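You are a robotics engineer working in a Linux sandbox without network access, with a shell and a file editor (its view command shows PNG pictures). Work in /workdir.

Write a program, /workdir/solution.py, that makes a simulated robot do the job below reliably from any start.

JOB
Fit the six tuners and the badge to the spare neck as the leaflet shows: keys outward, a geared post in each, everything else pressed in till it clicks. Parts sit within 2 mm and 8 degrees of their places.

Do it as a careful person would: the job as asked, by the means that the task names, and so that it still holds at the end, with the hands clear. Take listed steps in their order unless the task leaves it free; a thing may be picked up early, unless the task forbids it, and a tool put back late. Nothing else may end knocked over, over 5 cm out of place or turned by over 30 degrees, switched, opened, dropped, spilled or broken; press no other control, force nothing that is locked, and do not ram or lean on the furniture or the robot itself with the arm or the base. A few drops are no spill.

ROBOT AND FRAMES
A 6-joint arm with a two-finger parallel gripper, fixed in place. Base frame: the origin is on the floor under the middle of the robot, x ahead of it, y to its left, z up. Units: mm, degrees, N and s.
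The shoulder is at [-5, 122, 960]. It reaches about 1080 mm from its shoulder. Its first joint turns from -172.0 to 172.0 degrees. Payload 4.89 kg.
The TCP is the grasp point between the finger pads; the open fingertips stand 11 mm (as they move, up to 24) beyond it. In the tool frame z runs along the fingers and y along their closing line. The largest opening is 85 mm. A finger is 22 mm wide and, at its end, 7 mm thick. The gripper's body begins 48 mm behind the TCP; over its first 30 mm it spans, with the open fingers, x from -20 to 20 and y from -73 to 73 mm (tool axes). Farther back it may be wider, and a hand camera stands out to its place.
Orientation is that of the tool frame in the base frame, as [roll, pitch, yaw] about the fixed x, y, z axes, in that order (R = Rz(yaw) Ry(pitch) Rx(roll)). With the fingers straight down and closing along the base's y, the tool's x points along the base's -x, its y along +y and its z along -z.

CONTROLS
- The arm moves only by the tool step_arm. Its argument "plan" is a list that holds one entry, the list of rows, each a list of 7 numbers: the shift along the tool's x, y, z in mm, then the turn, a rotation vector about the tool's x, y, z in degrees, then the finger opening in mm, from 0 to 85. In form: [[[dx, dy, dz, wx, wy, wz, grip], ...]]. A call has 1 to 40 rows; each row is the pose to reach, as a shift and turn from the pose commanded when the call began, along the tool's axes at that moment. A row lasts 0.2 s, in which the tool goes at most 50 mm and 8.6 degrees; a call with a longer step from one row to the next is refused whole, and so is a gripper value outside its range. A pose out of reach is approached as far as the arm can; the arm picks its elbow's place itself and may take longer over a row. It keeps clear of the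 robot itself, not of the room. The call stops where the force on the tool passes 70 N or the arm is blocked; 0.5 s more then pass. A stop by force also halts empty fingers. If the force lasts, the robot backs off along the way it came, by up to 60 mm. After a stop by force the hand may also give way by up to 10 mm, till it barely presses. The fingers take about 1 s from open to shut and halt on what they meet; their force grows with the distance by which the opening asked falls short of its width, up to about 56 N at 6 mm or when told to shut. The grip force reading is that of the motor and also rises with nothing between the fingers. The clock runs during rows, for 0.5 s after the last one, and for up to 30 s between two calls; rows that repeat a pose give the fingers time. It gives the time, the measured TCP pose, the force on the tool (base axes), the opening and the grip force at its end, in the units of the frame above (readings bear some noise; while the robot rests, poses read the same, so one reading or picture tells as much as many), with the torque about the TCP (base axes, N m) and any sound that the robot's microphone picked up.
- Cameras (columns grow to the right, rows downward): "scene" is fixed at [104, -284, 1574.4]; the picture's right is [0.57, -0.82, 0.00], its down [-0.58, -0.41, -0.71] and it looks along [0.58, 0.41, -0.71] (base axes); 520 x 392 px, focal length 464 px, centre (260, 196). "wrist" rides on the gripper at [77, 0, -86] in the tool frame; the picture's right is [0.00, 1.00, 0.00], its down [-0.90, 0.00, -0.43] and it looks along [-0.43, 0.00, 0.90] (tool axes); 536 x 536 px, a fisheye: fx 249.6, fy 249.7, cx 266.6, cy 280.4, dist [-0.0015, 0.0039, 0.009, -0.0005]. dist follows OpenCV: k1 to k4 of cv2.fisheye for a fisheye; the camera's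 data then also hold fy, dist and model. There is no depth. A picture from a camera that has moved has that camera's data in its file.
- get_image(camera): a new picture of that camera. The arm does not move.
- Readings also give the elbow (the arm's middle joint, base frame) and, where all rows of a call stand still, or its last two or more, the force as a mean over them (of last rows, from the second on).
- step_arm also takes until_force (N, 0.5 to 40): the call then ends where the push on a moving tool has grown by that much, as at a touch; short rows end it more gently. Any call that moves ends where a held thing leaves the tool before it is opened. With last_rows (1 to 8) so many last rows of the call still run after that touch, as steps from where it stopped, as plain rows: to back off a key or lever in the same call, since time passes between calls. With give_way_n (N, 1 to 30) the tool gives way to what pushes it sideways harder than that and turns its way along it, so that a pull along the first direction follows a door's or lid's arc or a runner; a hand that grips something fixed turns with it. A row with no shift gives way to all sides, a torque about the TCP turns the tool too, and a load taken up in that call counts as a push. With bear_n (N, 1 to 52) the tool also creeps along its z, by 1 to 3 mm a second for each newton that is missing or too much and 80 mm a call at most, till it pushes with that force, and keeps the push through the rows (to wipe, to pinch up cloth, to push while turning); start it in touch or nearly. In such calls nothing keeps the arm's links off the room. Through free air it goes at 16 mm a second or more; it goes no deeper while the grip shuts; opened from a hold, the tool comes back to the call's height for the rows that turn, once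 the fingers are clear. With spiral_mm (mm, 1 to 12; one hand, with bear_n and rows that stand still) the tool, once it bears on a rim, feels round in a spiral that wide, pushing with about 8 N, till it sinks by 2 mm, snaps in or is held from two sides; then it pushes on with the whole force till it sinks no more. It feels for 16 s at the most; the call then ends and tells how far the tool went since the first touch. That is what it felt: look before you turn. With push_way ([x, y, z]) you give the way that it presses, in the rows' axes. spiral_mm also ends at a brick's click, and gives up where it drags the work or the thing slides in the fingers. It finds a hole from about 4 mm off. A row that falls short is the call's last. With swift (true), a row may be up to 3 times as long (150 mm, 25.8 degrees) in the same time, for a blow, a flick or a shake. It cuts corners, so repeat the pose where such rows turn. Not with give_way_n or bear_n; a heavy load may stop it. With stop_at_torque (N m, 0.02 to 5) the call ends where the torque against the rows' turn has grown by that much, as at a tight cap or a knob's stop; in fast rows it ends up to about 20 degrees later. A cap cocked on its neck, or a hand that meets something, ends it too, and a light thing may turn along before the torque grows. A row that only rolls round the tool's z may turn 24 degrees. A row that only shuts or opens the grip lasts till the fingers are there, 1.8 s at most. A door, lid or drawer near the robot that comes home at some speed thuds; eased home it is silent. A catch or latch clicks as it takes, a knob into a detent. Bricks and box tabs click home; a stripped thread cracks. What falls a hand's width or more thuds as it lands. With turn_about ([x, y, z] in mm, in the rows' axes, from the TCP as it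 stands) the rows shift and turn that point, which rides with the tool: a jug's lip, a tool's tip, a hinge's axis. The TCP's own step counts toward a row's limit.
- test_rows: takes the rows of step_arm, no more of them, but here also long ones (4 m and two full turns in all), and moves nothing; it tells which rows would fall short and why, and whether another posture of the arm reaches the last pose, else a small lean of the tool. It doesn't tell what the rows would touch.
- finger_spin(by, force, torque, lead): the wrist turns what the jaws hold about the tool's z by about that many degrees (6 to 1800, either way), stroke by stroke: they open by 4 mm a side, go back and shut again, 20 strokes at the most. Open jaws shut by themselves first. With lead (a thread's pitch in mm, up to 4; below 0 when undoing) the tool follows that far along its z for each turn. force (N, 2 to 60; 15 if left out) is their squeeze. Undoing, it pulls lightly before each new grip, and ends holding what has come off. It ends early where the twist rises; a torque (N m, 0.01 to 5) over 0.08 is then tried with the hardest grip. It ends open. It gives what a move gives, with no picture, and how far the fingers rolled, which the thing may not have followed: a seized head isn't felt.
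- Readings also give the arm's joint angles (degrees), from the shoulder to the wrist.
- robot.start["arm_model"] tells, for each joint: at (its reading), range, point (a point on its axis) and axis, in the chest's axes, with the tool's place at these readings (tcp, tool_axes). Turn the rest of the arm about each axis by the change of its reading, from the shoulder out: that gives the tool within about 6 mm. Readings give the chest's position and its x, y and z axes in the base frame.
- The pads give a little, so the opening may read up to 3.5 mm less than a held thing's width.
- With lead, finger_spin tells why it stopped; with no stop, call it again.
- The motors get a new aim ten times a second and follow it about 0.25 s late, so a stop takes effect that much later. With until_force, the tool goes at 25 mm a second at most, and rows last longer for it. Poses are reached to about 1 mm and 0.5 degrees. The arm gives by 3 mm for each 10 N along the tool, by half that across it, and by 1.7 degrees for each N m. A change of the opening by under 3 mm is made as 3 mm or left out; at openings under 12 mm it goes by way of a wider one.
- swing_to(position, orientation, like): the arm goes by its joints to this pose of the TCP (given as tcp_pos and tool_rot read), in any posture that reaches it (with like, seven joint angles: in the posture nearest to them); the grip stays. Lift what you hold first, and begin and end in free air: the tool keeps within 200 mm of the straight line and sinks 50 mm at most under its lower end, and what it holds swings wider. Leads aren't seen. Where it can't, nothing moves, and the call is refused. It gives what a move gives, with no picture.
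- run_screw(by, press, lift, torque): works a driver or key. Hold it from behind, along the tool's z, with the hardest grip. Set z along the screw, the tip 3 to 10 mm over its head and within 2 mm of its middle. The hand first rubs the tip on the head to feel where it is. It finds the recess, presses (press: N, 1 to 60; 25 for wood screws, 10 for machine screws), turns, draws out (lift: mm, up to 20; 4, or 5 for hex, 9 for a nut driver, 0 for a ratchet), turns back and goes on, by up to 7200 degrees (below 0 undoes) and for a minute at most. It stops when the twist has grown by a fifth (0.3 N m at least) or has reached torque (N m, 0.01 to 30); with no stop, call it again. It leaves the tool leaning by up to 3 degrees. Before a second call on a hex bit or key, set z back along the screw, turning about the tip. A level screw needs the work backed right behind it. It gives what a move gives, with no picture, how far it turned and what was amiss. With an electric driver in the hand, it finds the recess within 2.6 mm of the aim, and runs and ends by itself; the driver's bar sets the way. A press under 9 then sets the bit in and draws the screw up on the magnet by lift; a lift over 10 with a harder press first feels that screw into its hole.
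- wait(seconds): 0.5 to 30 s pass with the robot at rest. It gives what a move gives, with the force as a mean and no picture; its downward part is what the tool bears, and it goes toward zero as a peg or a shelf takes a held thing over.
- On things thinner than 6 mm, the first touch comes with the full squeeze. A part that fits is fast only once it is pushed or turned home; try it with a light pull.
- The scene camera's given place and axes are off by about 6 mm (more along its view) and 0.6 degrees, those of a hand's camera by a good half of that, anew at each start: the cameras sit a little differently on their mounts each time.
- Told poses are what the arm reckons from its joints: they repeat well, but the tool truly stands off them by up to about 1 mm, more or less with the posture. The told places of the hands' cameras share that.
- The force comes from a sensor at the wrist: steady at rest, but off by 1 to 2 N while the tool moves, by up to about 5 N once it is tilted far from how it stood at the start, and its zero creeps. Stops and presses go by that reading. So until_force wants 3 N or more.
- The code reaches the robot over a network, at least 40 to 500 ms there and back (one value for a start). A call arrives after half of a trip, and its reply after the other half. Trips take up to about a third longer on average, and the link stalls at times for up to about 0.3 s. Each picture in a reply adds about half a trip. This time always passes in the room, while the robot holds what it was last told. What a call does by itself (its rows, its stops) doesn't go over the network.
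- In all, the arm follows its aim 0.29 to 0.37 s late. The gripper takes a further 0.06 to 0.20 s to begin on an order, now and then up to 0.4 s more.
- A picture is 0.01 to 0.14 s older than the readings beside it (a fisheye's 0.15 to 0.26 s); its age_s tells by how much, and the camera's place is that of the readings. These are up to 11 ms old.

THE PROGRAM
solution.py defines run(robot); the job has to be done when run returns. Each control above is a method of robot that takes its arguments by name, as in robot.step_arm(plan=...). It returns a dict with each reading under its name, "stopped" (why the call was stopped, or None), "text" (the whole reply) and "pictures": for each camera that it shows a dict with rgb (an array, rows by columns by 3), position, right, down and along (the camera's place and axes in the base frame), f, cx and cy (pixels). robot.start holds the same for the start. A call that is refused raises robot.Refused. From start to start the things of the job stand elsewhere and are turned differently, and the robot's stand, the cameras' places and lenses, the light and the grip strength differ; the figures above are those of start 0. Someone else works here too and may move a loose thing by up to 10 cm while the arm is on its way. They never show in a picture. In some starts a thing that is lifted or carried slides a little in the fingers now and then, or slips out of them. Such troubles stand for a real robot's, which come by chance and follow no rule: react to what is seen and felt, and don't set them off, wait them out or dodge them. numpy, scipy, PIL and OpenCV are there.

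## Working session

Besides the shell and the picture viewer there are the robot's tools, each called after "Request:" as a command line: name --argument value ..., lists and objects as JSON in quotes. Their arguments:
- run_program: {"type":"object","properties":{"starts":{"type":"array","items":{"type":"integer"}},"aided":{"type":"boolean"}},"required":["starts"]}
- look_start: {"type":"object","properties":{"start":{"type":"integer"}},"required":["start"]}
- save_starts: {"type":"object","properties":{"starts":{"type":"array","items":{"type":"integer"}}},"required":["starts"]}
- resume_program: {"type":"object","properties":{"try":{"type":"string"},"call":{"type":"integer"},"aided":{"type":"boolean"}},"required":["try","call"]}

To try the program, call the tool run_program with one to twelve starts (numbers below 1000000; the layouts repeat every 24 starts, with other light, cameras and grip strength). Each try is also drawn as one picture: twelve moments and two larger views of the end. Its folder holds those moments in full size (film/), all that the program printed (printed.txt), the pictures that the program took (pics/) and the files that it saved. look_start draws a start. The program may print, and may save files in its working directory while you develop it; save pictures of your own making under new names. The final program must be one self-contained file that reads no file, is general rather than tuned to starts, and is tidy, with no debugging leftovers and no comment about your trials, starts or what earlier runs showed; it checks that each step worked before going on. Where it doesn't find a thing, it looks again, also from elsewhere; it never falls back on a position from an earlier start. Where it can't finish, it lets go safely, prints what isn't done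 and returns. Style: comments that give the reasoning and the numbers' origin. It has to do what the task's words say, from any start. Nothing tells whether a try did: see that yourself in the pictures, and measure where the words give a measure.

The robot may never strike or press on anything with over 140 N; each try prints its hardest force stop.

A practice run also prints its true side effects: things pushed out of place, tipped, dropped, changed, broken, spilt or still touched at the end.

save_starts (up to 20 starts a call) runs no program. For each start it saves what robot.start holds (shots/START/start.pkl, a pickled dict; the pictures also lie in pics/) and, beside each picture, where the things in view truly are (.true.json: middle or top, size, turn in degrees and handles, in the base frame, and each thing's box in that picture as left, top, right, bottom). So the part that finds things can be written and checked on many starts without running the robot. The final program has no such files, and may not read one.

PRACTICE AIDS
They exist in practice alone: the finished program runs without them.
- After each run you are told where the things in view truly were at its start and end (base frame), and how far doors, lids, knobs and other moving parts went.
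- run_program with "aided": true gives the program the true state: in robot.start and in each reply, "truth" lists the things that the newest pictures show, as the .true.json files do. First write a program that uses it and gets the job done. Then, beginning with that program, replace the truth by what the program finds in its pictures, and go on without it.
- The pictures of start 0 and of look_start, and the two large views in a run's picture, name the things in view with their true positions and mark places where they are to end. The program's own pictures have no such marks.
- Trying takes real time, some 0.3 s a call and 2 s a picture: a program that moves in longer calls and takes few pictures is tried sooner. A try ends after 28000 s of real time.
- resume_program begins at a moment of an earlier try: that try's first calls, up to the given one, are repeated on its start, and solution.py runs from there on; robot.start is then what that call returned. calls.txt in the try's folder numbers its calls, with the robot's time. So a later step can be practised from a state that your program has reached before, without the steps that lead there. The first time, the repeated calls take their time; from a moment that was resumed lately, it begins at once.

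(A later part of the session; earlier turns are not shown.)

Request:
run_program --starts '[312,313,314,315,316,317,318,319,320,321,322,323]'

```text
start 312: the program ran to its end; ended at 1512 s after 529 calls; force stops 0; side effects: none; picture: runs/041_start312/film.png
truly, at the start (base frame, mm): geared post middle [572.0, -16.0, 762.0], turned -177.0 degrees; geared post middle [776.0, -184.0, 762.0], turned -78.0 degrees; geared post middle [628.0, 111.0, 762.0], turned -118.0 degrees; geared post middle [806.0, 229.0, 762.0], turned -117.0 degrees; geared post middle [812.0, -224.0, 762.0], turned 165.0 degrees; geared post middle [850.0, -43.0, 762.0], turned 156.0 degrees; treble tuner middle [649.0, 482.0, 752.0], turned -72.0 degrees; treble tuner middle [695.0, 368.0, 752.0], turned 150.0 degrees; treble tuner middle [523.0, 82.0, 750.0], turned 44.0 degrees; bass tuner middle [593.0, 372.0, 762.0], turned -90.0 degrees; bass tuner middle [700.0, 478.0, 752.0], turned 176.0 degrees; bass tuner middle [526.0, 308.0, 750.0], turned -4.0 degrees; tuner cap middle [603.0, -127.0, 763.0], turned -90.0 degrees; tuner cap middle [646.0, -127.0, 763.0], turned -90.0 degrees; tuner cap middle [689.0, -127.0, 763.0], turned -90.0 degrees; tuner cap middle [732.0, -127.0, 763.0], turned -90.0 degrees
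truly, at the end (base frame, mm): treble tuner middle [804.0, 52.0, 792.0], turned -92.0 degrees; treble tuner middle [804.0, 140.0, 792.0], turned -91.0 degrees; treble tuner middle [804.0, 97.0, 792.0], turned -89.0 degrees; bass tuner middle [726.0, 140.0, 792.0], turned -89.0 degrees; bass tuner middle [726.0, 97.0, 792.0], turned -90.0 degrees; bass tuner middle [726.0, 53.0, 792.0], turned -91.0 degrees; tuner cap middle [787.0, 56.0, 803.0], turned -105.0 degrees; tuner cap middle [787.0, 144.0, 803.0], turned -106.0 degrees; tuner cap middle [743.0, 100.0, 803.0], turned -106.0 degrees; tuner cap middle [787.0, 100.0, 803.0], turned -120.0 degrees; tuner cap middle [743.0, 56.0, 803.0], turned -120.0 degrees; tuner cap middle [743.0, 144.0, 803.0], turned -105.0 degrees; pearl badge middle [765.0, 17.0, 789.0], turned 79.0 degrees; badge holder middle [610.0, 40.0, 747.0], turned -90.0 degrees; gear holder middle [710.0, -103.0, 760.0], turned -90.0 degrees; tuner holder middle [610.0, 300.0, 750.0], turned -90.0 degrees
All parts are fitted.

start 313: the program ran to its end; ended at 1623 s after 569 calls; force stops 0; side effects: none; picture: runs/041_start313/film.png
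truly, at the start (base frame, mm): geared post middle [553.0, 138.0, 762.0], turned 73.0 degrees; geared post middle [475.0, 118.0, 762.0], turned 153.0 degrees; geared post middle [613.0, 191.0, 762.0], turned 156.0 degrees; geared post middle [636.0, 263.0, 762.0], turned -114.0 degrees; geared post middle [664.0, 175.0, 762.0], turned -77.0 degrees; geared post middle [791.0, 298.0, 762.0], turned -113.0 degrees; treble tuner middle [608.0, 651.0, 750.0], turned 90.0 degrees; treble tuner middle [660.0, 364.0, 749.0], turned -99.0 degrees; treble tuner middle [466.0, 399.0, 750.0], turned -174.0 degrees; bass tuner middle [607.0, 722.0, 752.0], turned 130.0 degrees; bass tuner middle [665.0, 547.0, 750.0], turned 77.0 degrees; bass tuner middle [665.0, 458.0, 752.0], turned 39.0 degrees; tuner cap middle [555.0, 5.0, 763.0], turned -92.0 degrees; tuner cap middle [598.0, 3.0, 763.0], turned -92.0 degrees; tuner cap middle [641.0, 1.0, 763.0], turned -92.0 degrees; tuner cap middle [684.0, 0.0, 763.0], turned -92.0 degrees
truly, at the end (base frame, mm): treble tuner middle [754.0, 246.0, 792.0], turned -91.0 degrees; treble tuner middle [754.0, 203.0, 792.0], turned -90.0 degrees; treble tuner middle [754.0, 291.0, 792.0], turned -90.0 degrees; bass tuner middle [676.0, 202.0, 792.0], turned -89.0 degrees; bass tuner middle [676.0, 246.0, 792.0], turned -89.0 degrees; bass tuner middle [676.0, 291.0, 792.0], turned -90.0 degrees; tuner cap middle [737.0, 250.0, 803.0], turned -108.0 degrees; tuner cap middle [693.0, 206.0, 803.0], turned -106.0 degrees; tuner cap middle [737.0, 294.0, 803.0], turned -107.0 degrees; tuner cap middle [737.0, 206.0, 803.0], turned -108.0 degrees; tuner cap middle [693.0, 250.0, 803.0], turned -122.0 degrees; tuner cap middle [693.0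, 294.0, 803.0], turned -121.0 degrees; pearl badge middle [715.0, 167.0, 789.0], turned -74.0 degrees; badge holder middle [560.0, 190.0, 747.0], turned -90.0 degrees; gear holder middle [665.0, 25.0, 760.0], turned -92.0 degrees; tuner holder middle [560.0, 450.0, 750.0], turned -90.0 degrees
Setback: the badge does not go in.
All parts are fitted.

start 314: the program ran to its end; ended at 1570 s after 526 calls; force stops 0; side effects: none; picture: runs/041_start314/film.png
truly, at the start (base frame, mm): geared post middle [525.0, -55.0, 762.0], turned 105.0 degrees; geared post middle [846.0, 105.0, 762.0], turned -56.0 degrees; geared post middle [685.0, 124.0, 762.0], turned -10.0 degrees; geared post middle [838.0, 255.0, 762.0], turned 134.0 degrees; geared post middle [832.0, -192.0, 762.0], turned -39.0 degrees; geared post middle [606.0, 32.0, 762.0], turned -95.0 degrees; treble tuner middle [692.0, 368.0, 750.0], turned 76.0 degrees; treble tuner middle [608.0, 543.0, 752.0], turned 133.0 degrees; treble tuner middle [529.0, 54.0, 750.0], turned 18.0 degrees; bass tuner middle [572.0, 401.0, 762.0], turned -90.0 degrees; bass tuner middle [676.0, 463.0, 752.0], turned 170.0 degrees; bass tuner middle [553.0, 122.0, 750.0], turned 5.0 degrees; tuner cap middle [576.0, -83.0, 763.0], turned -94.0 degrees; tuner cap middle [619.0, -86.0, 763.0], turned -94.0 degrees; tuner cap middle [662.0, -89.0, 763.0], turned -94.0 degrees; tuner cap middle [705.0, -92.0, 763.0], turned -94.0 degrees
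truly, at the end (base frame, mm): treble tuner middle [804.0, 102.0, 792.0], turned -91.0 degrees; treble tuner middle [804.0, 190.0, 792.0], turned -91.0 degrees; treble tuner middle [804.0, 146.0, 792.0], turned -91.0 degrees; bass tuner middle [726.0, 190.0, 792.0], turned -90.0 degrees; bass tuner middle [726.0, 102.0, 792.0], turned -89.0 degrees; bass tuner middle [726.0, 146.0, 792.0], turned -88.0 degrees; tuner cap middle [787.0, 194.0, 803.0], turned -113.0 degrees; tuner cap middle [743.0, 150.0, 803.0], turned -108.0 degrees; tuner cap middle [787.0, 106.0, 803.0], turned -110.0 degrees; tuner cap middle [787.0, 150.0, 803.0], turned -121.0 degrees; tuner cap middle [743.0, 194.0, 803.0], turned -107.0 degrees; tuner cap middle [743.0, 106.0, 803.0], turned -141.0 degrees; pearl badge middle [765.0, 67.0, 789.0], turned 32.0 degrees; badge holder middle [610.0, 90.0, 747.0], turned -90.0 degrees; gear holder middle [685.0, -66.0, 760.0], turned -94.0 degrees; tuner holder middle [589.0, 329.0, 750.0], turned -90.0 degrees
All parts are fitted.

start 315: the program ran to its end; ended at 2168 s after 700 calls; force stops 0; side effects: none; picture: runs/041_start315/film.png
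truly, at the start (base frame, mm): geared post middle [576.0, -129.0, 762.0], turned 172.0 degrees; geared post middle [745.0, 6.0, 762.0], turned -168.0 degrees; geared post middle [911.0, 131.0, 762.0], turned -141.0 degrees; geared post middle [817.0, -179.0, 762.0], turned 87.0 degrees; geared post middle [1002.0, -91.0, 762.0], turned 109.0 degrees; geared post middle [602.0, 13.0, 762.0], turned -176.0 degrees; treble tuner middle [677.0, 472.0, 762.0], turned -90.0 degrees; treble tuner middle [752.0, 47.0, 752.0], turned -59.0 degrees; treble tuner middle [677.0, 222.0, 762.0], turned -90.0 degrees; bass tuner middle [582.0, 334.0, 750.0], turned 7.0 degrees; bass tuner middle [759.0, 406.0, 752.0], turned 28.0 degrees; bass tuner middle [590.0, 126.0, 750.0], turned -31.0 degrees; tuner cap middle [673.0, -98.0, 763.0], turned -88.0 degrees; tuner cap middle [716.0, -97.0, 763.0], turned -88.0 degrees; tuner cap middle [759.0, -95.0, 763.0], turned -88.0 degrees; tuner cap middle [802.0, -93.0, 763.0], turned -88.0 degrees
truly, at the end (base frame, mm): treble tuner middle [854.0, 190.0, 792.0], turned -91.0 degrees; treble tuner middle [854.0, 102.0, 792.0], turned -92.0 degrees; treble tuner middle [854.0, 147.0, 792.0], turned -90.0 degrees; bass tuner middle [776.0, 147.0, 792.0], turned -92.0 degrees; bass tuner middle [776.0, 190.0, 792.0], turned -88.0 degrees; bass tuner middle [776.0, 102.0, 792.0], turned -90.0 degrees; tuner cap middle [837.0, 106.0, 803.0], turned -101.0 degrees; tuner cap middle [837.0, 150.0, 803.0], turned -95.0 degrees; tuner cap middle [793.0, 194.0, 803.0], turned -104.0 degrees; tuner cap middle [793.0, 106.0, 803.0], turned -150.0 degrees; tuner cap middle [837.0, 194.0, 803.0], turned -119.0 degrees; tuner cap middle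 [793.0, 150.0, 803.0], turned -120.0 degrees; pearl badge middle [815.0, 67.0, 789.0], turned -143.0 degrees; badge holder middle [660.0, 90.0, 747.0], turned -90.0 degrees; gear holder middle [779.0, -70.0, 760.0], turned -88.0 degrees; tuner holder middle [660.0, 350.0, 750.0], turned -90.0 degrees
Setback: the bass tuner is not in the fingers as it should be.
Setback: there is no bass tuner where one was expected.
Setback: the badge is not in the fingers as it should be.
All parts are fitted.

start 316: the program ran to its end; ended at 1676 s after 589 calls; force stops 0; side effects: none; picture: runs/041_start316/film.png
truly, at the start (base frame, mm): geared post middle [508.0, -6.0, 762.0], turned -66.0 degrees; geared post middle [557.0, 136.0, 762.0], turned 82.0 degrees; geared post middle [715.0, 155.0, 762.0], turned -82.0 degrees; geared post middle [826.0, 301.0, 762.0], turned -29.0 degrees; geared post middle [827.0, 192.0, 762.0], turned -10.0 degrees; geared post middle [851.0, 145.0, 762.0], turned -150.0 degrees; treble tuner middle [629.0, 522.0, 762.0], turned -94.0 degrees; treble tuner middle [620.0, 372.0, 762.0], turned -94.0 degrees; treble tuner middle [614.0, 272.0, 762.0], turned -94.0 degrees; bass tuner middle [592.0, 474.0, 762.0], turned -94.0 degrees; bass tuner middle [667.0, 636.0, 752.0], turned 161.0 degrees; bass tuner middle [691.0, 260.0, 752.0], turned 168.0 degrees; tuner cap middle [566.0, -15.0, 763.0], turned -94.0 degrees; tuner cap middle [608.0, -18.0, 763.0], turned -94.0 degrees; tuner cap middle [651.0, -22.0, 763.0], turned -94.0 degrees; tuner cap middle [694.0, -25.0, 763.0], turned -94.0 degrees
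truly, at the end (base frame, mm): treble tuner middle [804.0, 197.0, 792.0], turned -90.0 degrees; treble tuner middle [804.0, 153.0, 792.0], turned -90.0 degrees; treble tuner middle [804.0, 240.0, 792.0], turned -91.0 degrees; bass tuner middle [726.0, 241.0, 792.0], turned -90.0 degrees; bass tuner middle [726.0, 196.0, 792.0], turned -89.0 degrees; bass tuner middle [726.0, 152.0, 792.0], turned -88.0 degrees; tuner cap middle [743.0, 244.0, 803.0], turned -112.0 degrees; tuner cap middle [743.0, 200.0, 803.0], turned -85.0 degrees; tuner cap middle [787.0, 156.0, 803.0], turned -112.0 degrees; tuner cap middle [787.0, 244.0, 803.0], turned -92.0 degrees; tuner cap middle [787.0, 200.0, 803.0], turned -114.0 degrees; tuner cap middle [743.0, 156.0, 803.0], turned -122.0 degrees; pearl badge middle [765.0, 117.0, 789.0], turned 125.0 degrees; badge holder middle [610.0, 140.0, 747.0], turned -90.0 degrees; gear holder middle [676.0, 2.0, 760.0], turned -95.0 degrees; leaflet middle [994.0, 256.0, 873.0], turned -93.0 degrees
Setback: the bass tuner does not go in.
All parts are fitted.

start 317: the program ran to its end; ended at 1325 s after 500 calls; force stops 0; side effects: none; picture: runs/041_start317/film.png
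truly, at the start (base frame, mm): geared post middle [760.0, 116.0, 762.0], turned 110.0 degrees; geared post middle [513.0, 190.0, 762.0], turned 80.0 degrees; geared post middle [461.0, 183.0, 762.0], turned 177.0 degrees; geared post middle [771.0, 1.0, 762.0], turned -77.0 degrees; geared post middle [604.0, 286.0, 762.0], turned 34.0 degrees; geared post middle [758.0, 76.0, 762.0], turned -178.0 degrees; treble tuner middle [528.0, 497.0, 762.0], turned -89.0 degrees; treble tuner middle [583.0, 113.0, 752.0], turned -146.0 degrees; treble tuner middle [428.0, 435.0, 750.0], turned 11.0 degrees; bass tuner middle [737.0, 575.0, 750.0], turned 154.0 degrees; bass tuner middle [547.0, 672.0, 750.0], turned -85.0 degrees; bass tuner middle [497.0, 296.0, 762.0], turned -89.0 degrees; tuner cap middle [503.0, -27.0, 763.0], turned -90.0 degrees; tuner cap middle [546.0, -27.0, 763.0], turned -90.0 degrees; tuner cap middle [589.0, -27.0, 763.0], turned -90.0 degrees; tuner cap middle [632.0, -27.0, 763.0], turned -90.0 degrees
truly, at the end (base frame, mm): treble tuner middle [704.0, 240.0, 792.0], turned -91.0 degrees; treble tuner middle [704.0, 152.0, 792.0], turned -91.0 degrees; treble tuner middle [704.0, 196.0, 792.0], turned -91.0 degrees; bass tuner middle [626.0, 152.0, 792.0], turned -89.0 degrees; bass tuner middle [626.0, 240.0, 792.0], turned -87.0 degrees; bass tuner middle [626.0, 197.0, 792.0], turned -92.0 degrees; tuner cap middle [643.0, 200.0, 803.0], turned -106.0 degrees; tuner cap middle [687.0, 244.0, 803.0], turned -87.0 degrees; tuner cap middle [687.0, 156.0, 803.0], turned -105.0 degrees; tuner cap middle [643.0, 156.0, 803.0], turned -106.0 degrees; tuner cap middle [687.0, 200.0, 803.0], turned -105.0 degrees; tuner cap middle [643.0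, 244.0, 803.0], turned -105.0 degrees; pearl badge middle [665.0, 117.0, 789.0], turned 115.0 degrees; badge holder middle [510.0, 140.0, 747.0], turned -90.0 degrees; gear holder middle [610.0, -3.0, 760.0], turned -90.0 degrees; tuner holder middle [513.0, 375.0, 750.0], turned -89.0 degrees
All parts are fitted.

start 318: the program ran to its end; ended at 1785 s after 623 calls; force stops 0; side effects: none; picture: runs/041_start318/film.png
truly, at the start (base frame, mm): geared post middle [705.0, 171.0, 762.0], turned -39.0 degrees; geared post middle [663.0, 266.0, 762.0], turned -92.0 degrees; geared post middle [829.0, 311.0, 762.0], turned 176.0 degrees; geared post middle [585.0, 254.0, 762.0], turned -68.0 degrees; geared post middle [546.0, 122.0, 762.0], turned 172.0 degrees; geared post middle [898.0, 86.0, 762.0], turned 42.0 degrees; treble tuner middle [587.0, 706.0, 752.0], turned 68.0 degrees; treble tuner middle [703.0, 373.0, 752.0], turned 84.0 degrees; treble tuner middle [547.0, 190.0, 750.0], turned -38.0 degrees; bass tuner middle [593.0, 522.0, 762.0], turned -90.0 degrees; bass tuner middle [715.0, 531.0, 752.0], turned -12.0 degrees; bass tuner middle [702.0, 460.0, 752.0], turned -159.0 degrees; tuner cap middle [558.0, 20.0, 763.0], turned -90.0 degrees; tuner cap middle [601.0, 20.0, 763.0], turned -90.0 degrees; tuner cap middle [644.0, 20.0, 763.0], turned -90.0 degrees; tuner cap middle [687.0, 20.0, 763.0], turned -90.0 degrees
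truly, at the end (base frame, mm): treble tuner middle [804.0, 290.0, 792.0], turned -91.0 degrees; treble tuner middle [804.0, 246.0, 792.0], turned -92.0 degrees; treble tuner middle [804.0, 202.0, 792.0], turned -92.0 degrees; bass tuner middle [726.0, 202.0, 792.0], turned -90.0 degrees; bass tuner middle [726.0, 247.0, 792.0], turned -92.0 degrees; bass tuner middle [726.0, 291.0, 792.0], turned -90.0 degrees; tuner cap middle [743.0, 294.0, 803.0], turned -107.0 degrees; tuner cap middle [743.0, 250.0, 803.0], turned -135.0 degrees; tuner cap middle [743.0, 206.0, 803.0], turned -76.0 degrees; tuner cap middle [787.0, 294.0, 803.0], turned -47.0 degrees; tuner cap middle [787.0, 250.0, 803.0], turned -47.0 degrees; tuner cap middle [787.0, 206.0, 803.0], turned -105.0 degrees; pearl badge middle [765.0, 167.0, 789.0], turned 71.0 degrees; badge holder middle [610.0, 190.0, 747.0], turned -90.0 degrees; gear holder middle [665.0, 44.0, 760.0], turned -90.0 degrees; tuner holder middle [610.0, 450.0, 750.0], turned -90.0 degrees
Setback: the treble tuner is not in the fingers as it should be.
Setback: the fingers met something on their way to the bass tuner.
Setback: the post is not in the fingers as it should be.
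All parts are fitted.

start 319: the program ran to its end; ended at 1761 s after 596 calls; force stops 0; side effects: none; picture: runs/041_start319/film.png
truly, at the start (base frame, mm): geared post middle [600.0, 251.0, 762.0], turned 172.0 degrees; geared post middle [662.0, 242.0, 762.0], turned -122.0 degrees; geared post middle [955.0, 412.0, 762.0], turned 99.0 degrees; geared post middle [824.0, 446.0, 762.0], turned 133.0 degrees; geared post middle [828.0, 189.0, 762.0], turned 145.0 degrees; geared post middle [522.0, 226.0, 762.0], turned -178.0 degrees; treble tuner middle [721.0, 461.0, 752.0], turned 10.0 degrees; treble tuner middle [522.0, 326.0, 750.0], turned -10.0 degrees; treble tuner middle [674.0, 199.0, 752.0], turned 121.0 degrees; bass tuner middle [703.0, 592.0, 750.0], turned -14.0 degrees; bass tuner middle [593.0, 472.0, 762.0], turned -90.0 degrees; bass tuner middle [593.0, 372.0, 762.0], turned -90.0 degrees; tuner cap middle [609.0, 17.0, 763.0], turned -91.0 degrees; tuner cap middle [652.0, 17.0, 763.0], turned -91.0 degrees; tuner cap middle [695.0, 16.0, 763.0], turned -91.0 degrees; tuner cap middle [738.0, 16.0, 763.0], turned -91.0 degrees
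truly, at the end (base frame, mm): treble tuner middle [804.0, 290.0, 792.0], turned -91.0 degrees; treble tuner middle [804.0, 246.0, 792.0], turned -92.0 degrees; treble tuner middle [804.0, 203.0, 792.0], turned -90.0 degrees; bass tuner middle [726.0, 202.0, 792.0], turned -89.0 degrees; bass tuner middle [726.0, 290.0, 792.0], turned -88.0 degrees; bass tuner middle [726.0, 246.0, 792.0], turned -89.0 degrees; tuner cap middle [787.0, 250.0, 803.0], turned -107.0 degrees; tuner cap middle [787.0, 294.0, 803.0], turned -90.0 degrees; tuner cap middle [787.0, 206.0, 803.0], turned -106.0 degrees; tuner cap middle [743.0, 250.0, 803.0], turned -107.0 degrees; tuner cap middle [743.0, 206.0, 803.0], turned -136.0 degrees; tuner cap middle [743.0, 294.0, 803.0], turned -106.0 degrees; pearl badge middle [765.0, 167.0, 789.0], turned -127.0 degrees; badge holder middle [610.0, 190.0, 747.0], turned -90.0 degrees; gear holder middle [716.0, 40.0, 760.0], turned -91.0 degrees; tuner holder middle [610.0, 450.0, 750.0], turned -90.0 degrees
Setback: the treble tuner is not in the fingers as it should be.
All parts are fitted.

start 320: the program ran to its end; ended at 1863 s after 686 calls; force stops 0; side effects: none; picture: runs/041_start320/film.png
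truly, at the start (base frame, mm): geared post middle [425.0, -321.0, 762.0], turned 132.0 degrees; geared post middle [535.0, -325.0, 762.0], turned 97.0 degrees; geared post middle [482.0, -592.0, 762.0], turned 4.0 degrees; geared post middle [494.0, -300.0, 762.0], turned -51.0 degrees; geared post middle [538.0, -443.0, 762.0], turned -171.0 degrees; geared post middle [429.0, -594.0, 762.0], turned 64.0 degrees; treble tuner middle [751.0, -106.0, 752.0], turned 77.0 degrees; treble tuner middle [676.0, -180.0, 749.0], turned -29.0 degrees; treble tuner middle [565.0, -180.0, 762.0], turned -135.0 degrees; bass tuner middle [793.0, -39.0, 750.0], turned -133.0 degrees; bass tuner middle [832.0, 72.0, 752.0], turned 91.0 degrees; bass tuner middle [608.0, -250.0, 750.0], turned -46.0 degrees; tuner cap middle [336.0, -374.0, 763.0], turned -135.0 degrees; tuner cap middle [367.0, -405.0, 763.0], turned -135.0 degrees; tuner cap middle [397.0, -435.0, 763.0], turned -135.0 degrees; tuner cap middle [428.0, -465.0, 763.0], turned -135.0 degrees
truly, at the end (base frame, mm): treble tuner middle [668.0, -328.0, 792.0], turned -136.0 degrees; treble tuner middle [637.0, -359.0, 792.0], turned -135.0 degrees; treble tuner middle [606.0, -390.0, 792.0], turned -135.0 degrees; bass tuner middle [582.0, -303.0, 792.0], turned -137.0 degrees; bass tuner middle [613.0, -272.0, 792.0], turned -134.0 degrees; bass tuner middle [551.0, -335.0, 793.0], turned -134.0 degrees; tuner cap middle [596.0, -375.0, 803.0], turned -150.0 degrees; tuner cap middle [596.0, -313.0, 803.0], turned -166.0 degrees; tuner cap middle [627.0, -282.0, 803.0], turned -151.0 degrees; tuner cap middle [565.0, -344.0, 804.0], turned -104.0 degrees; tuner cap middle [627.0, -344.0, 803.0], turned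 -150.0 degrees; tuner cap middle [658.0, -313.0, 803.0], turned -135.0 degrees; pearl badge middle [553.0, -387.0, 789.0], turned 43.0 degrees; badge holder middle [460.0, -261.0, 747.0], turned -135.0 degrees; gear holder middle [429.0, -432.0, 760.0], turned -135.0 degrees; leaflet middle [775.0, -499.0, 873.0], turned -139.0 degrees
Setback: the treble tuner is not in the fingers as it should be.
Stopping: a part has come loose and does not click again. Not fitted: that part.

start 321: the program ran to its end; ended at 1800 s after 659 calls; force stops 0; side effects: none; picture: runs/041_start321/film.png
truly, at the start (base frame, mm): geared post middle [577.0, -28.0, 762.0], turned -32.0 degrees; geared post middle [1045.0, -64.0, 762.0], turned -11.0 degrees; geared post middle [706.0, 95.0, 762.0], turned 162.0 degrees; geared post middle [996.0, -41.0, 762.0], turned -41.0 degrees; geared post middle [877.0, 185.0, 762.0], turned -96.0 degrees; geared post middle [757.0, -126.0, 762.0], turned -76.0 degrees; treble tuner middle [720.0, 620.0, 752.0], turned -105.0 degrees; treble tuner middle [742.0, 154.0, 752.0], turned -172.0 degrees; treble tuner middle [585.0, 63.0, 750.0], turned -147.0 degrees; bass tuner middle [752.0, 363.0, 752.0], turned 83.0 degrees; bass tuner middle [763.0, 258.0, 748.0], turned 54.0 degrees; bass tuner middle [620.0, 223.0, 762.0], turned -86.0 degrees; tuner cap middle [658.0, -51.0, 763.0], turned -88.0 degrees; tuner cap middle [701.0, -50.0, 763.0], turned -88.0 degrees; tuner cap middle [744.0, -48.0, 763.0], turned -88.0 degrees; tuner cap middle [787.0, -46.0, 763.0], turned -88.0 degrees
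truly, at the end (base frame, mm): treble tuner middle [854.0, 190.0, 792.0], turned -92.0 degrees; treble tuner middle [854.0, 102.0, 792.0], turned -91.0 degrees; treble tuner middle [854.0, 146.0, 792.0], turned -91.0 degrees; bass tuner middle [776.0, 191.0, 792.0], turned -91.0 degrees; bass tuner middle [776.0, 103.0, 792.0], turned -90.0 degrees; bass tuner middle [776.0, 147.0, 792.0], turned -91.0 degrees; tuner cap middle [793.0, 106.0, 803.0], turned -104.0 degrees; tuner cap middle [793.0, 194.0, 803.0], turned -180.0 degrees; tuner cap middle [793.0, 150.0, 803.0], turned -120.0 degrees; tuner cap middle [837.0, 150.0, 803.0], turned -59.0 degrees; tuner cap middle [837.0, 106.0, 803.0], turned -119.0 degrees; tuner cap middle [837.0, 194.0, 803.0], turned -89.0 degrees; pearl badge middle [815.0, 67.0, 789.0], turned -90.0 degrees; badge holder middle [660.0, 90.0, 747.0], turned -90.0 degrees; gear holder middle [764.0, -23.0, 760.0], turned -88.0 degrees; tuner holder middle [631.0, 303.0, 750.0], turned -86.0 degrees
Setback: the treble tuner is not in the fingers as it should be.
Setback: something lies over the cap's place.
Setback: the cap is no longer where it was.
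Setback: there is no cap where one was expected.
All parts are fitted.

start 322: the program ran to its end; ended at 1667 s after 574 calls; force stops 0; side effects: none; picture: runs/041_start322/film.png
truly, at the start (base frame, mm): geared post middle [610.0, 4.0, 762.0], turned 97.0 degrees; geared post middle [699.0, -14.0, 762.0], turned -24.0 degrees; geared post middle [592.0, 78.0, 762.0], turned 122.0 degrees; geared post middle [868.0, 143.0, 762.0], turned -74.0 degrees; geared post middle [713.0, 52.0, 762.0], turned 144.0 degrees; geared post middle [635.0, 115.0, 762.0], turned 146.0 degrees; treble tuner middle [565.0, 165.0, 752.0], turned -162.0 degrees; treble tuner middle [764.0, 298.0, 750.0], turned -69.0 degrees; treble tuner middle [571.0, 297.0, 750.0], turned 14.0 degrees; bass tuner middle [672.0, 545.0, 750.0], turned -16.0 degrees; bass tuner middle [753.0, 369.0, 752.0], turned -113.0 degrees; bass tuner middle [582.0, -67.0, 752.0], turned -109.0 degrees; tuner cap middle [662.0, -148.0, 763.0], turned -86.0 degrees; tuner cap middle [705.0, -145.0, 763.0], turned -86.0 degrees; tuner cap middle [748.0, -142.0, 763.0], turned -86.0 degrees; tuner cap middle [791.0, -139.0, 763.0], turned -86.0 degrees
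truly, at the end (base frame, mm): treble tuner middle [854.0, 96.0, 792.0], turned -91.0 degrees; treble tuner middle [854.0, 52.0, 792.0], turned -90.0 degrees; treble tuner middle [854.0, 140.0, 792.0], turned -91.0 degrees; bass tuner middle [776.0, 96.0, 792.0], turned -89.0 degrees; bass tuner middle [776.0, 52.0, 792.0], turned -88.0 degrees; bass tuner middle [776.0, 140.0, 792.0], turned -89.0 degrees; tuner cap middle [793.0, 100.0, 803.0], turned -114.0 degrees; tuner cap middle [793.0, 144.0, 803.0], turned -103.0 degrees; tuner cap middle [837.0, 100.0, 803.0], turned -119.0 degrees; tuner cap middle [793.0, 56.0, 803.0], turned -105.0 degrees; tuner cap middle [837.0, 144.0, 803.0], turned -57.0 degrees; tuner cap middle [837.0, 56.0, 803.0], turned -59.0 degrees; pearl badge middle [815.0, 17.0, 789.0], turned -13.0 degrees; badge holder middle [660.0, 40.0, 747.0], turned -90.0 degrees; gear holder middle [767.0, -116.0, 760.0], turned -86.0 degrees; tuner holder middle [660.0, 300.0, 750.0], turned -90.0 degrees
Setback: the badge is no longer where it was.
All parts are fitted.

start 323: the program ran to its end; ended at 1503 s after 521 calls; force stops 0; side effects: none; picture: runs/041_start323/film.png
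truly, at the start (base frame, mm): geared post middle [719.0, 149.0, 762.0], turned -101.0 degrees; geared post middle [584.0, 221.0, 762.0], turned -28.0 degrees; geared post middle [768.0, -48.0, 762.0], turned -168.0 degrees; geared post middle [731.0, 322.0, 762.0], turned -170.0 degrees; geared post middle [591.0, 174.0, 762.0], turned -162.0 degrees; geared post middle [414.0, 186.0, 762.0], turned -36.0 degrees; treble tuner middle [608.0, 612.0, 752.0], turned -69.0 degrees; treble tuner middle [527.0, 422.0, 762.0], turned -90.0 degrees; treble tuner middle [454.0, 255.0, 750.0], turned -2.0 degrees; bass tuner middle [504.0, 660.0, 750.0], turned -41.0 degrees; bass tuner middle [593.0, 480.0, 752.0], turned -125.0 degrees; bass tuner middle [493.0, 372.0, 762.0], turned -90.0 degrees; tuner cap middle [509.0, 5.0, 763.0], turned -87.0 degrees; tuner cap middle [552.0, 7.0, 763.0], turned -87.0 degrees; tuner cap middle [595.0, 9.0, 763.0], turned -87.0 degrees; tuner cap middle [638.0, 11.0, 763.0], turned -87.0 degrees
truly, at the end (base frame, mm): treble tuner middle [704.0, 202.0, 792.0], turned -91.0 degrees; treble tuner middle [704.0, 291.0, 792.0], turned -88.0 degrees; treble tuner middle [704.0, 246.0, 792.0], turned -91.0 degrees; bass tuner middle [626.0, 203.0, 792.0], turned -91.0 degrees; bass tuner middle [626.0, 247.0, 792.0], turned -92.0 degrees; bass tuner middle [626.0, 291.0, 792.0], turned -90.0 degrees; tuner cap middle [643.0, 250.0, 803.0], turned -120.0 degrees; tuner cap middle [687.0, 294.0, 803.0], turned -119.0 degrees; tuner cap middle [643.0, 206.0, 803.0], turned -120.0 degrees; tuner cap middle [687.0, 250.0, 803.0], turned -119.0 degrees; tuner cap middle [643.0, 294.0, 803.0], turned -119.0 degrees; tuner cap middle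 [687.0, 206.0, 803.0], turned -40.0 degrees; pearl badge middle [665.0, 167.0, 789.0], turned -74.0 degrees; badge holder middle [510.0, 190.0, 747.0], turned -90.0 degrees; gear holder middle [615.0, 34.0, 760.0], turned -87.0 degrees; leaflet middle [882.0, 318.0, 873.0], turned -86.0 degrees
All parts are fitted.
```

```bash
cd /workdir; ls runs/041_start320; ls runs/041_start320/pics | head -5; ls runs/041_start320/pics | wc -l; cat runs/041_start320/printed.txt; head -5 runs/041_start320/calls.txt; grep -v -E "step_arm$|get_image$" runs/041_start320/calls.txt | head
```

```text
calls.txt
film
film.png
pics
printed.txt
solution.py
000_scene.json
000_scene.png
000_wrist.json
000_wrist.png
002_wrist.json
326
Setback: the treble tuner is not in the fingers as it should be.
Stopping: a part has come loose and does not click again. Not fitted: that part.
1 3.5 s step_arm
2 3.5 s get_image
3 6.1 s step_arm
4 6.1 s get_image
5 8.9 s step_arm
```

View /workdir/runs/041_start320/film.png

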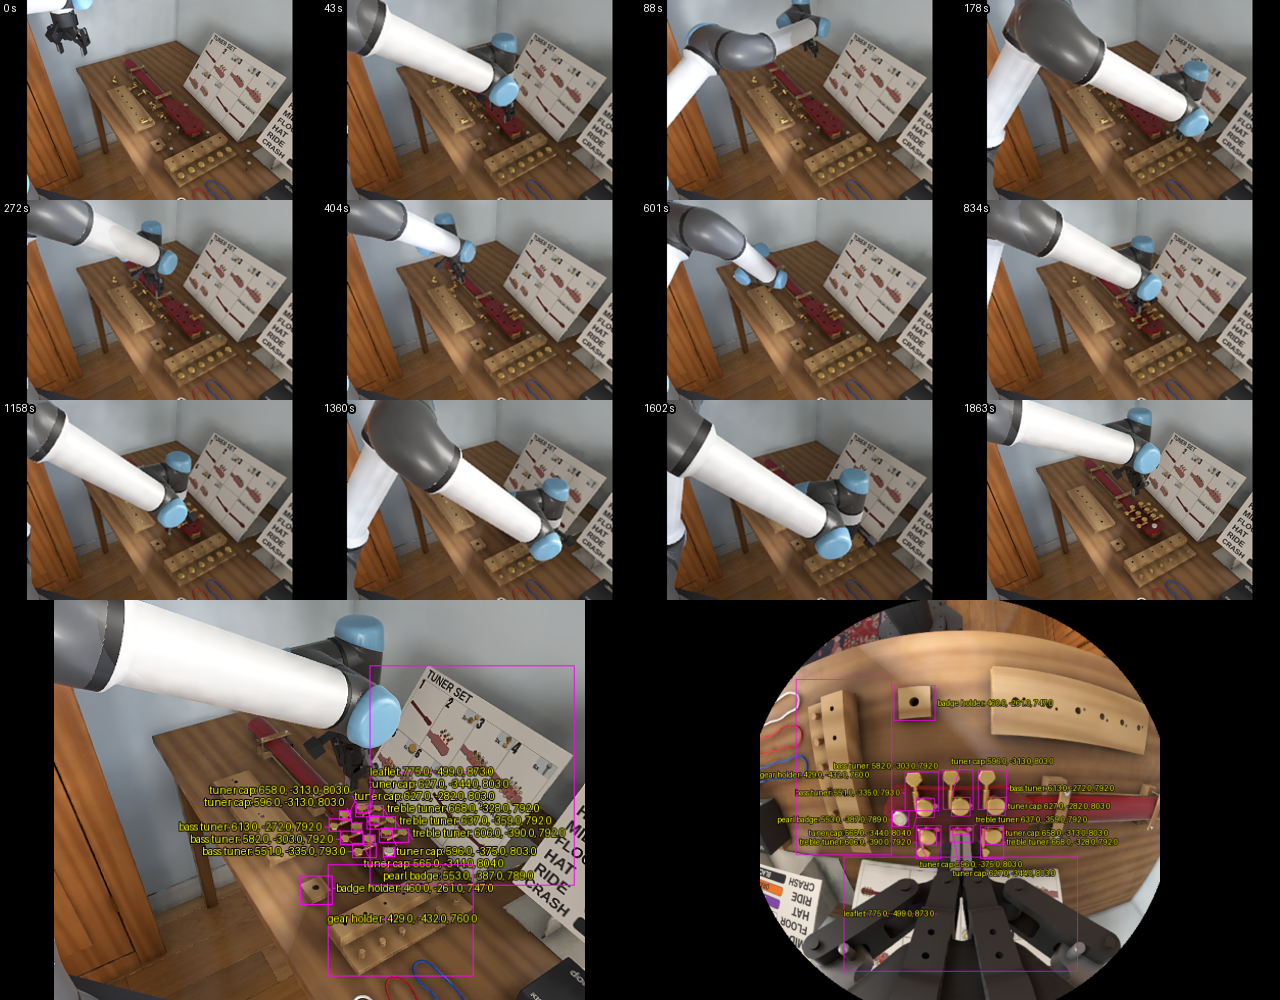

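```bash
cd /workdir; cat src/*.py dev.py > solution.py
```

```text
(no output)
```

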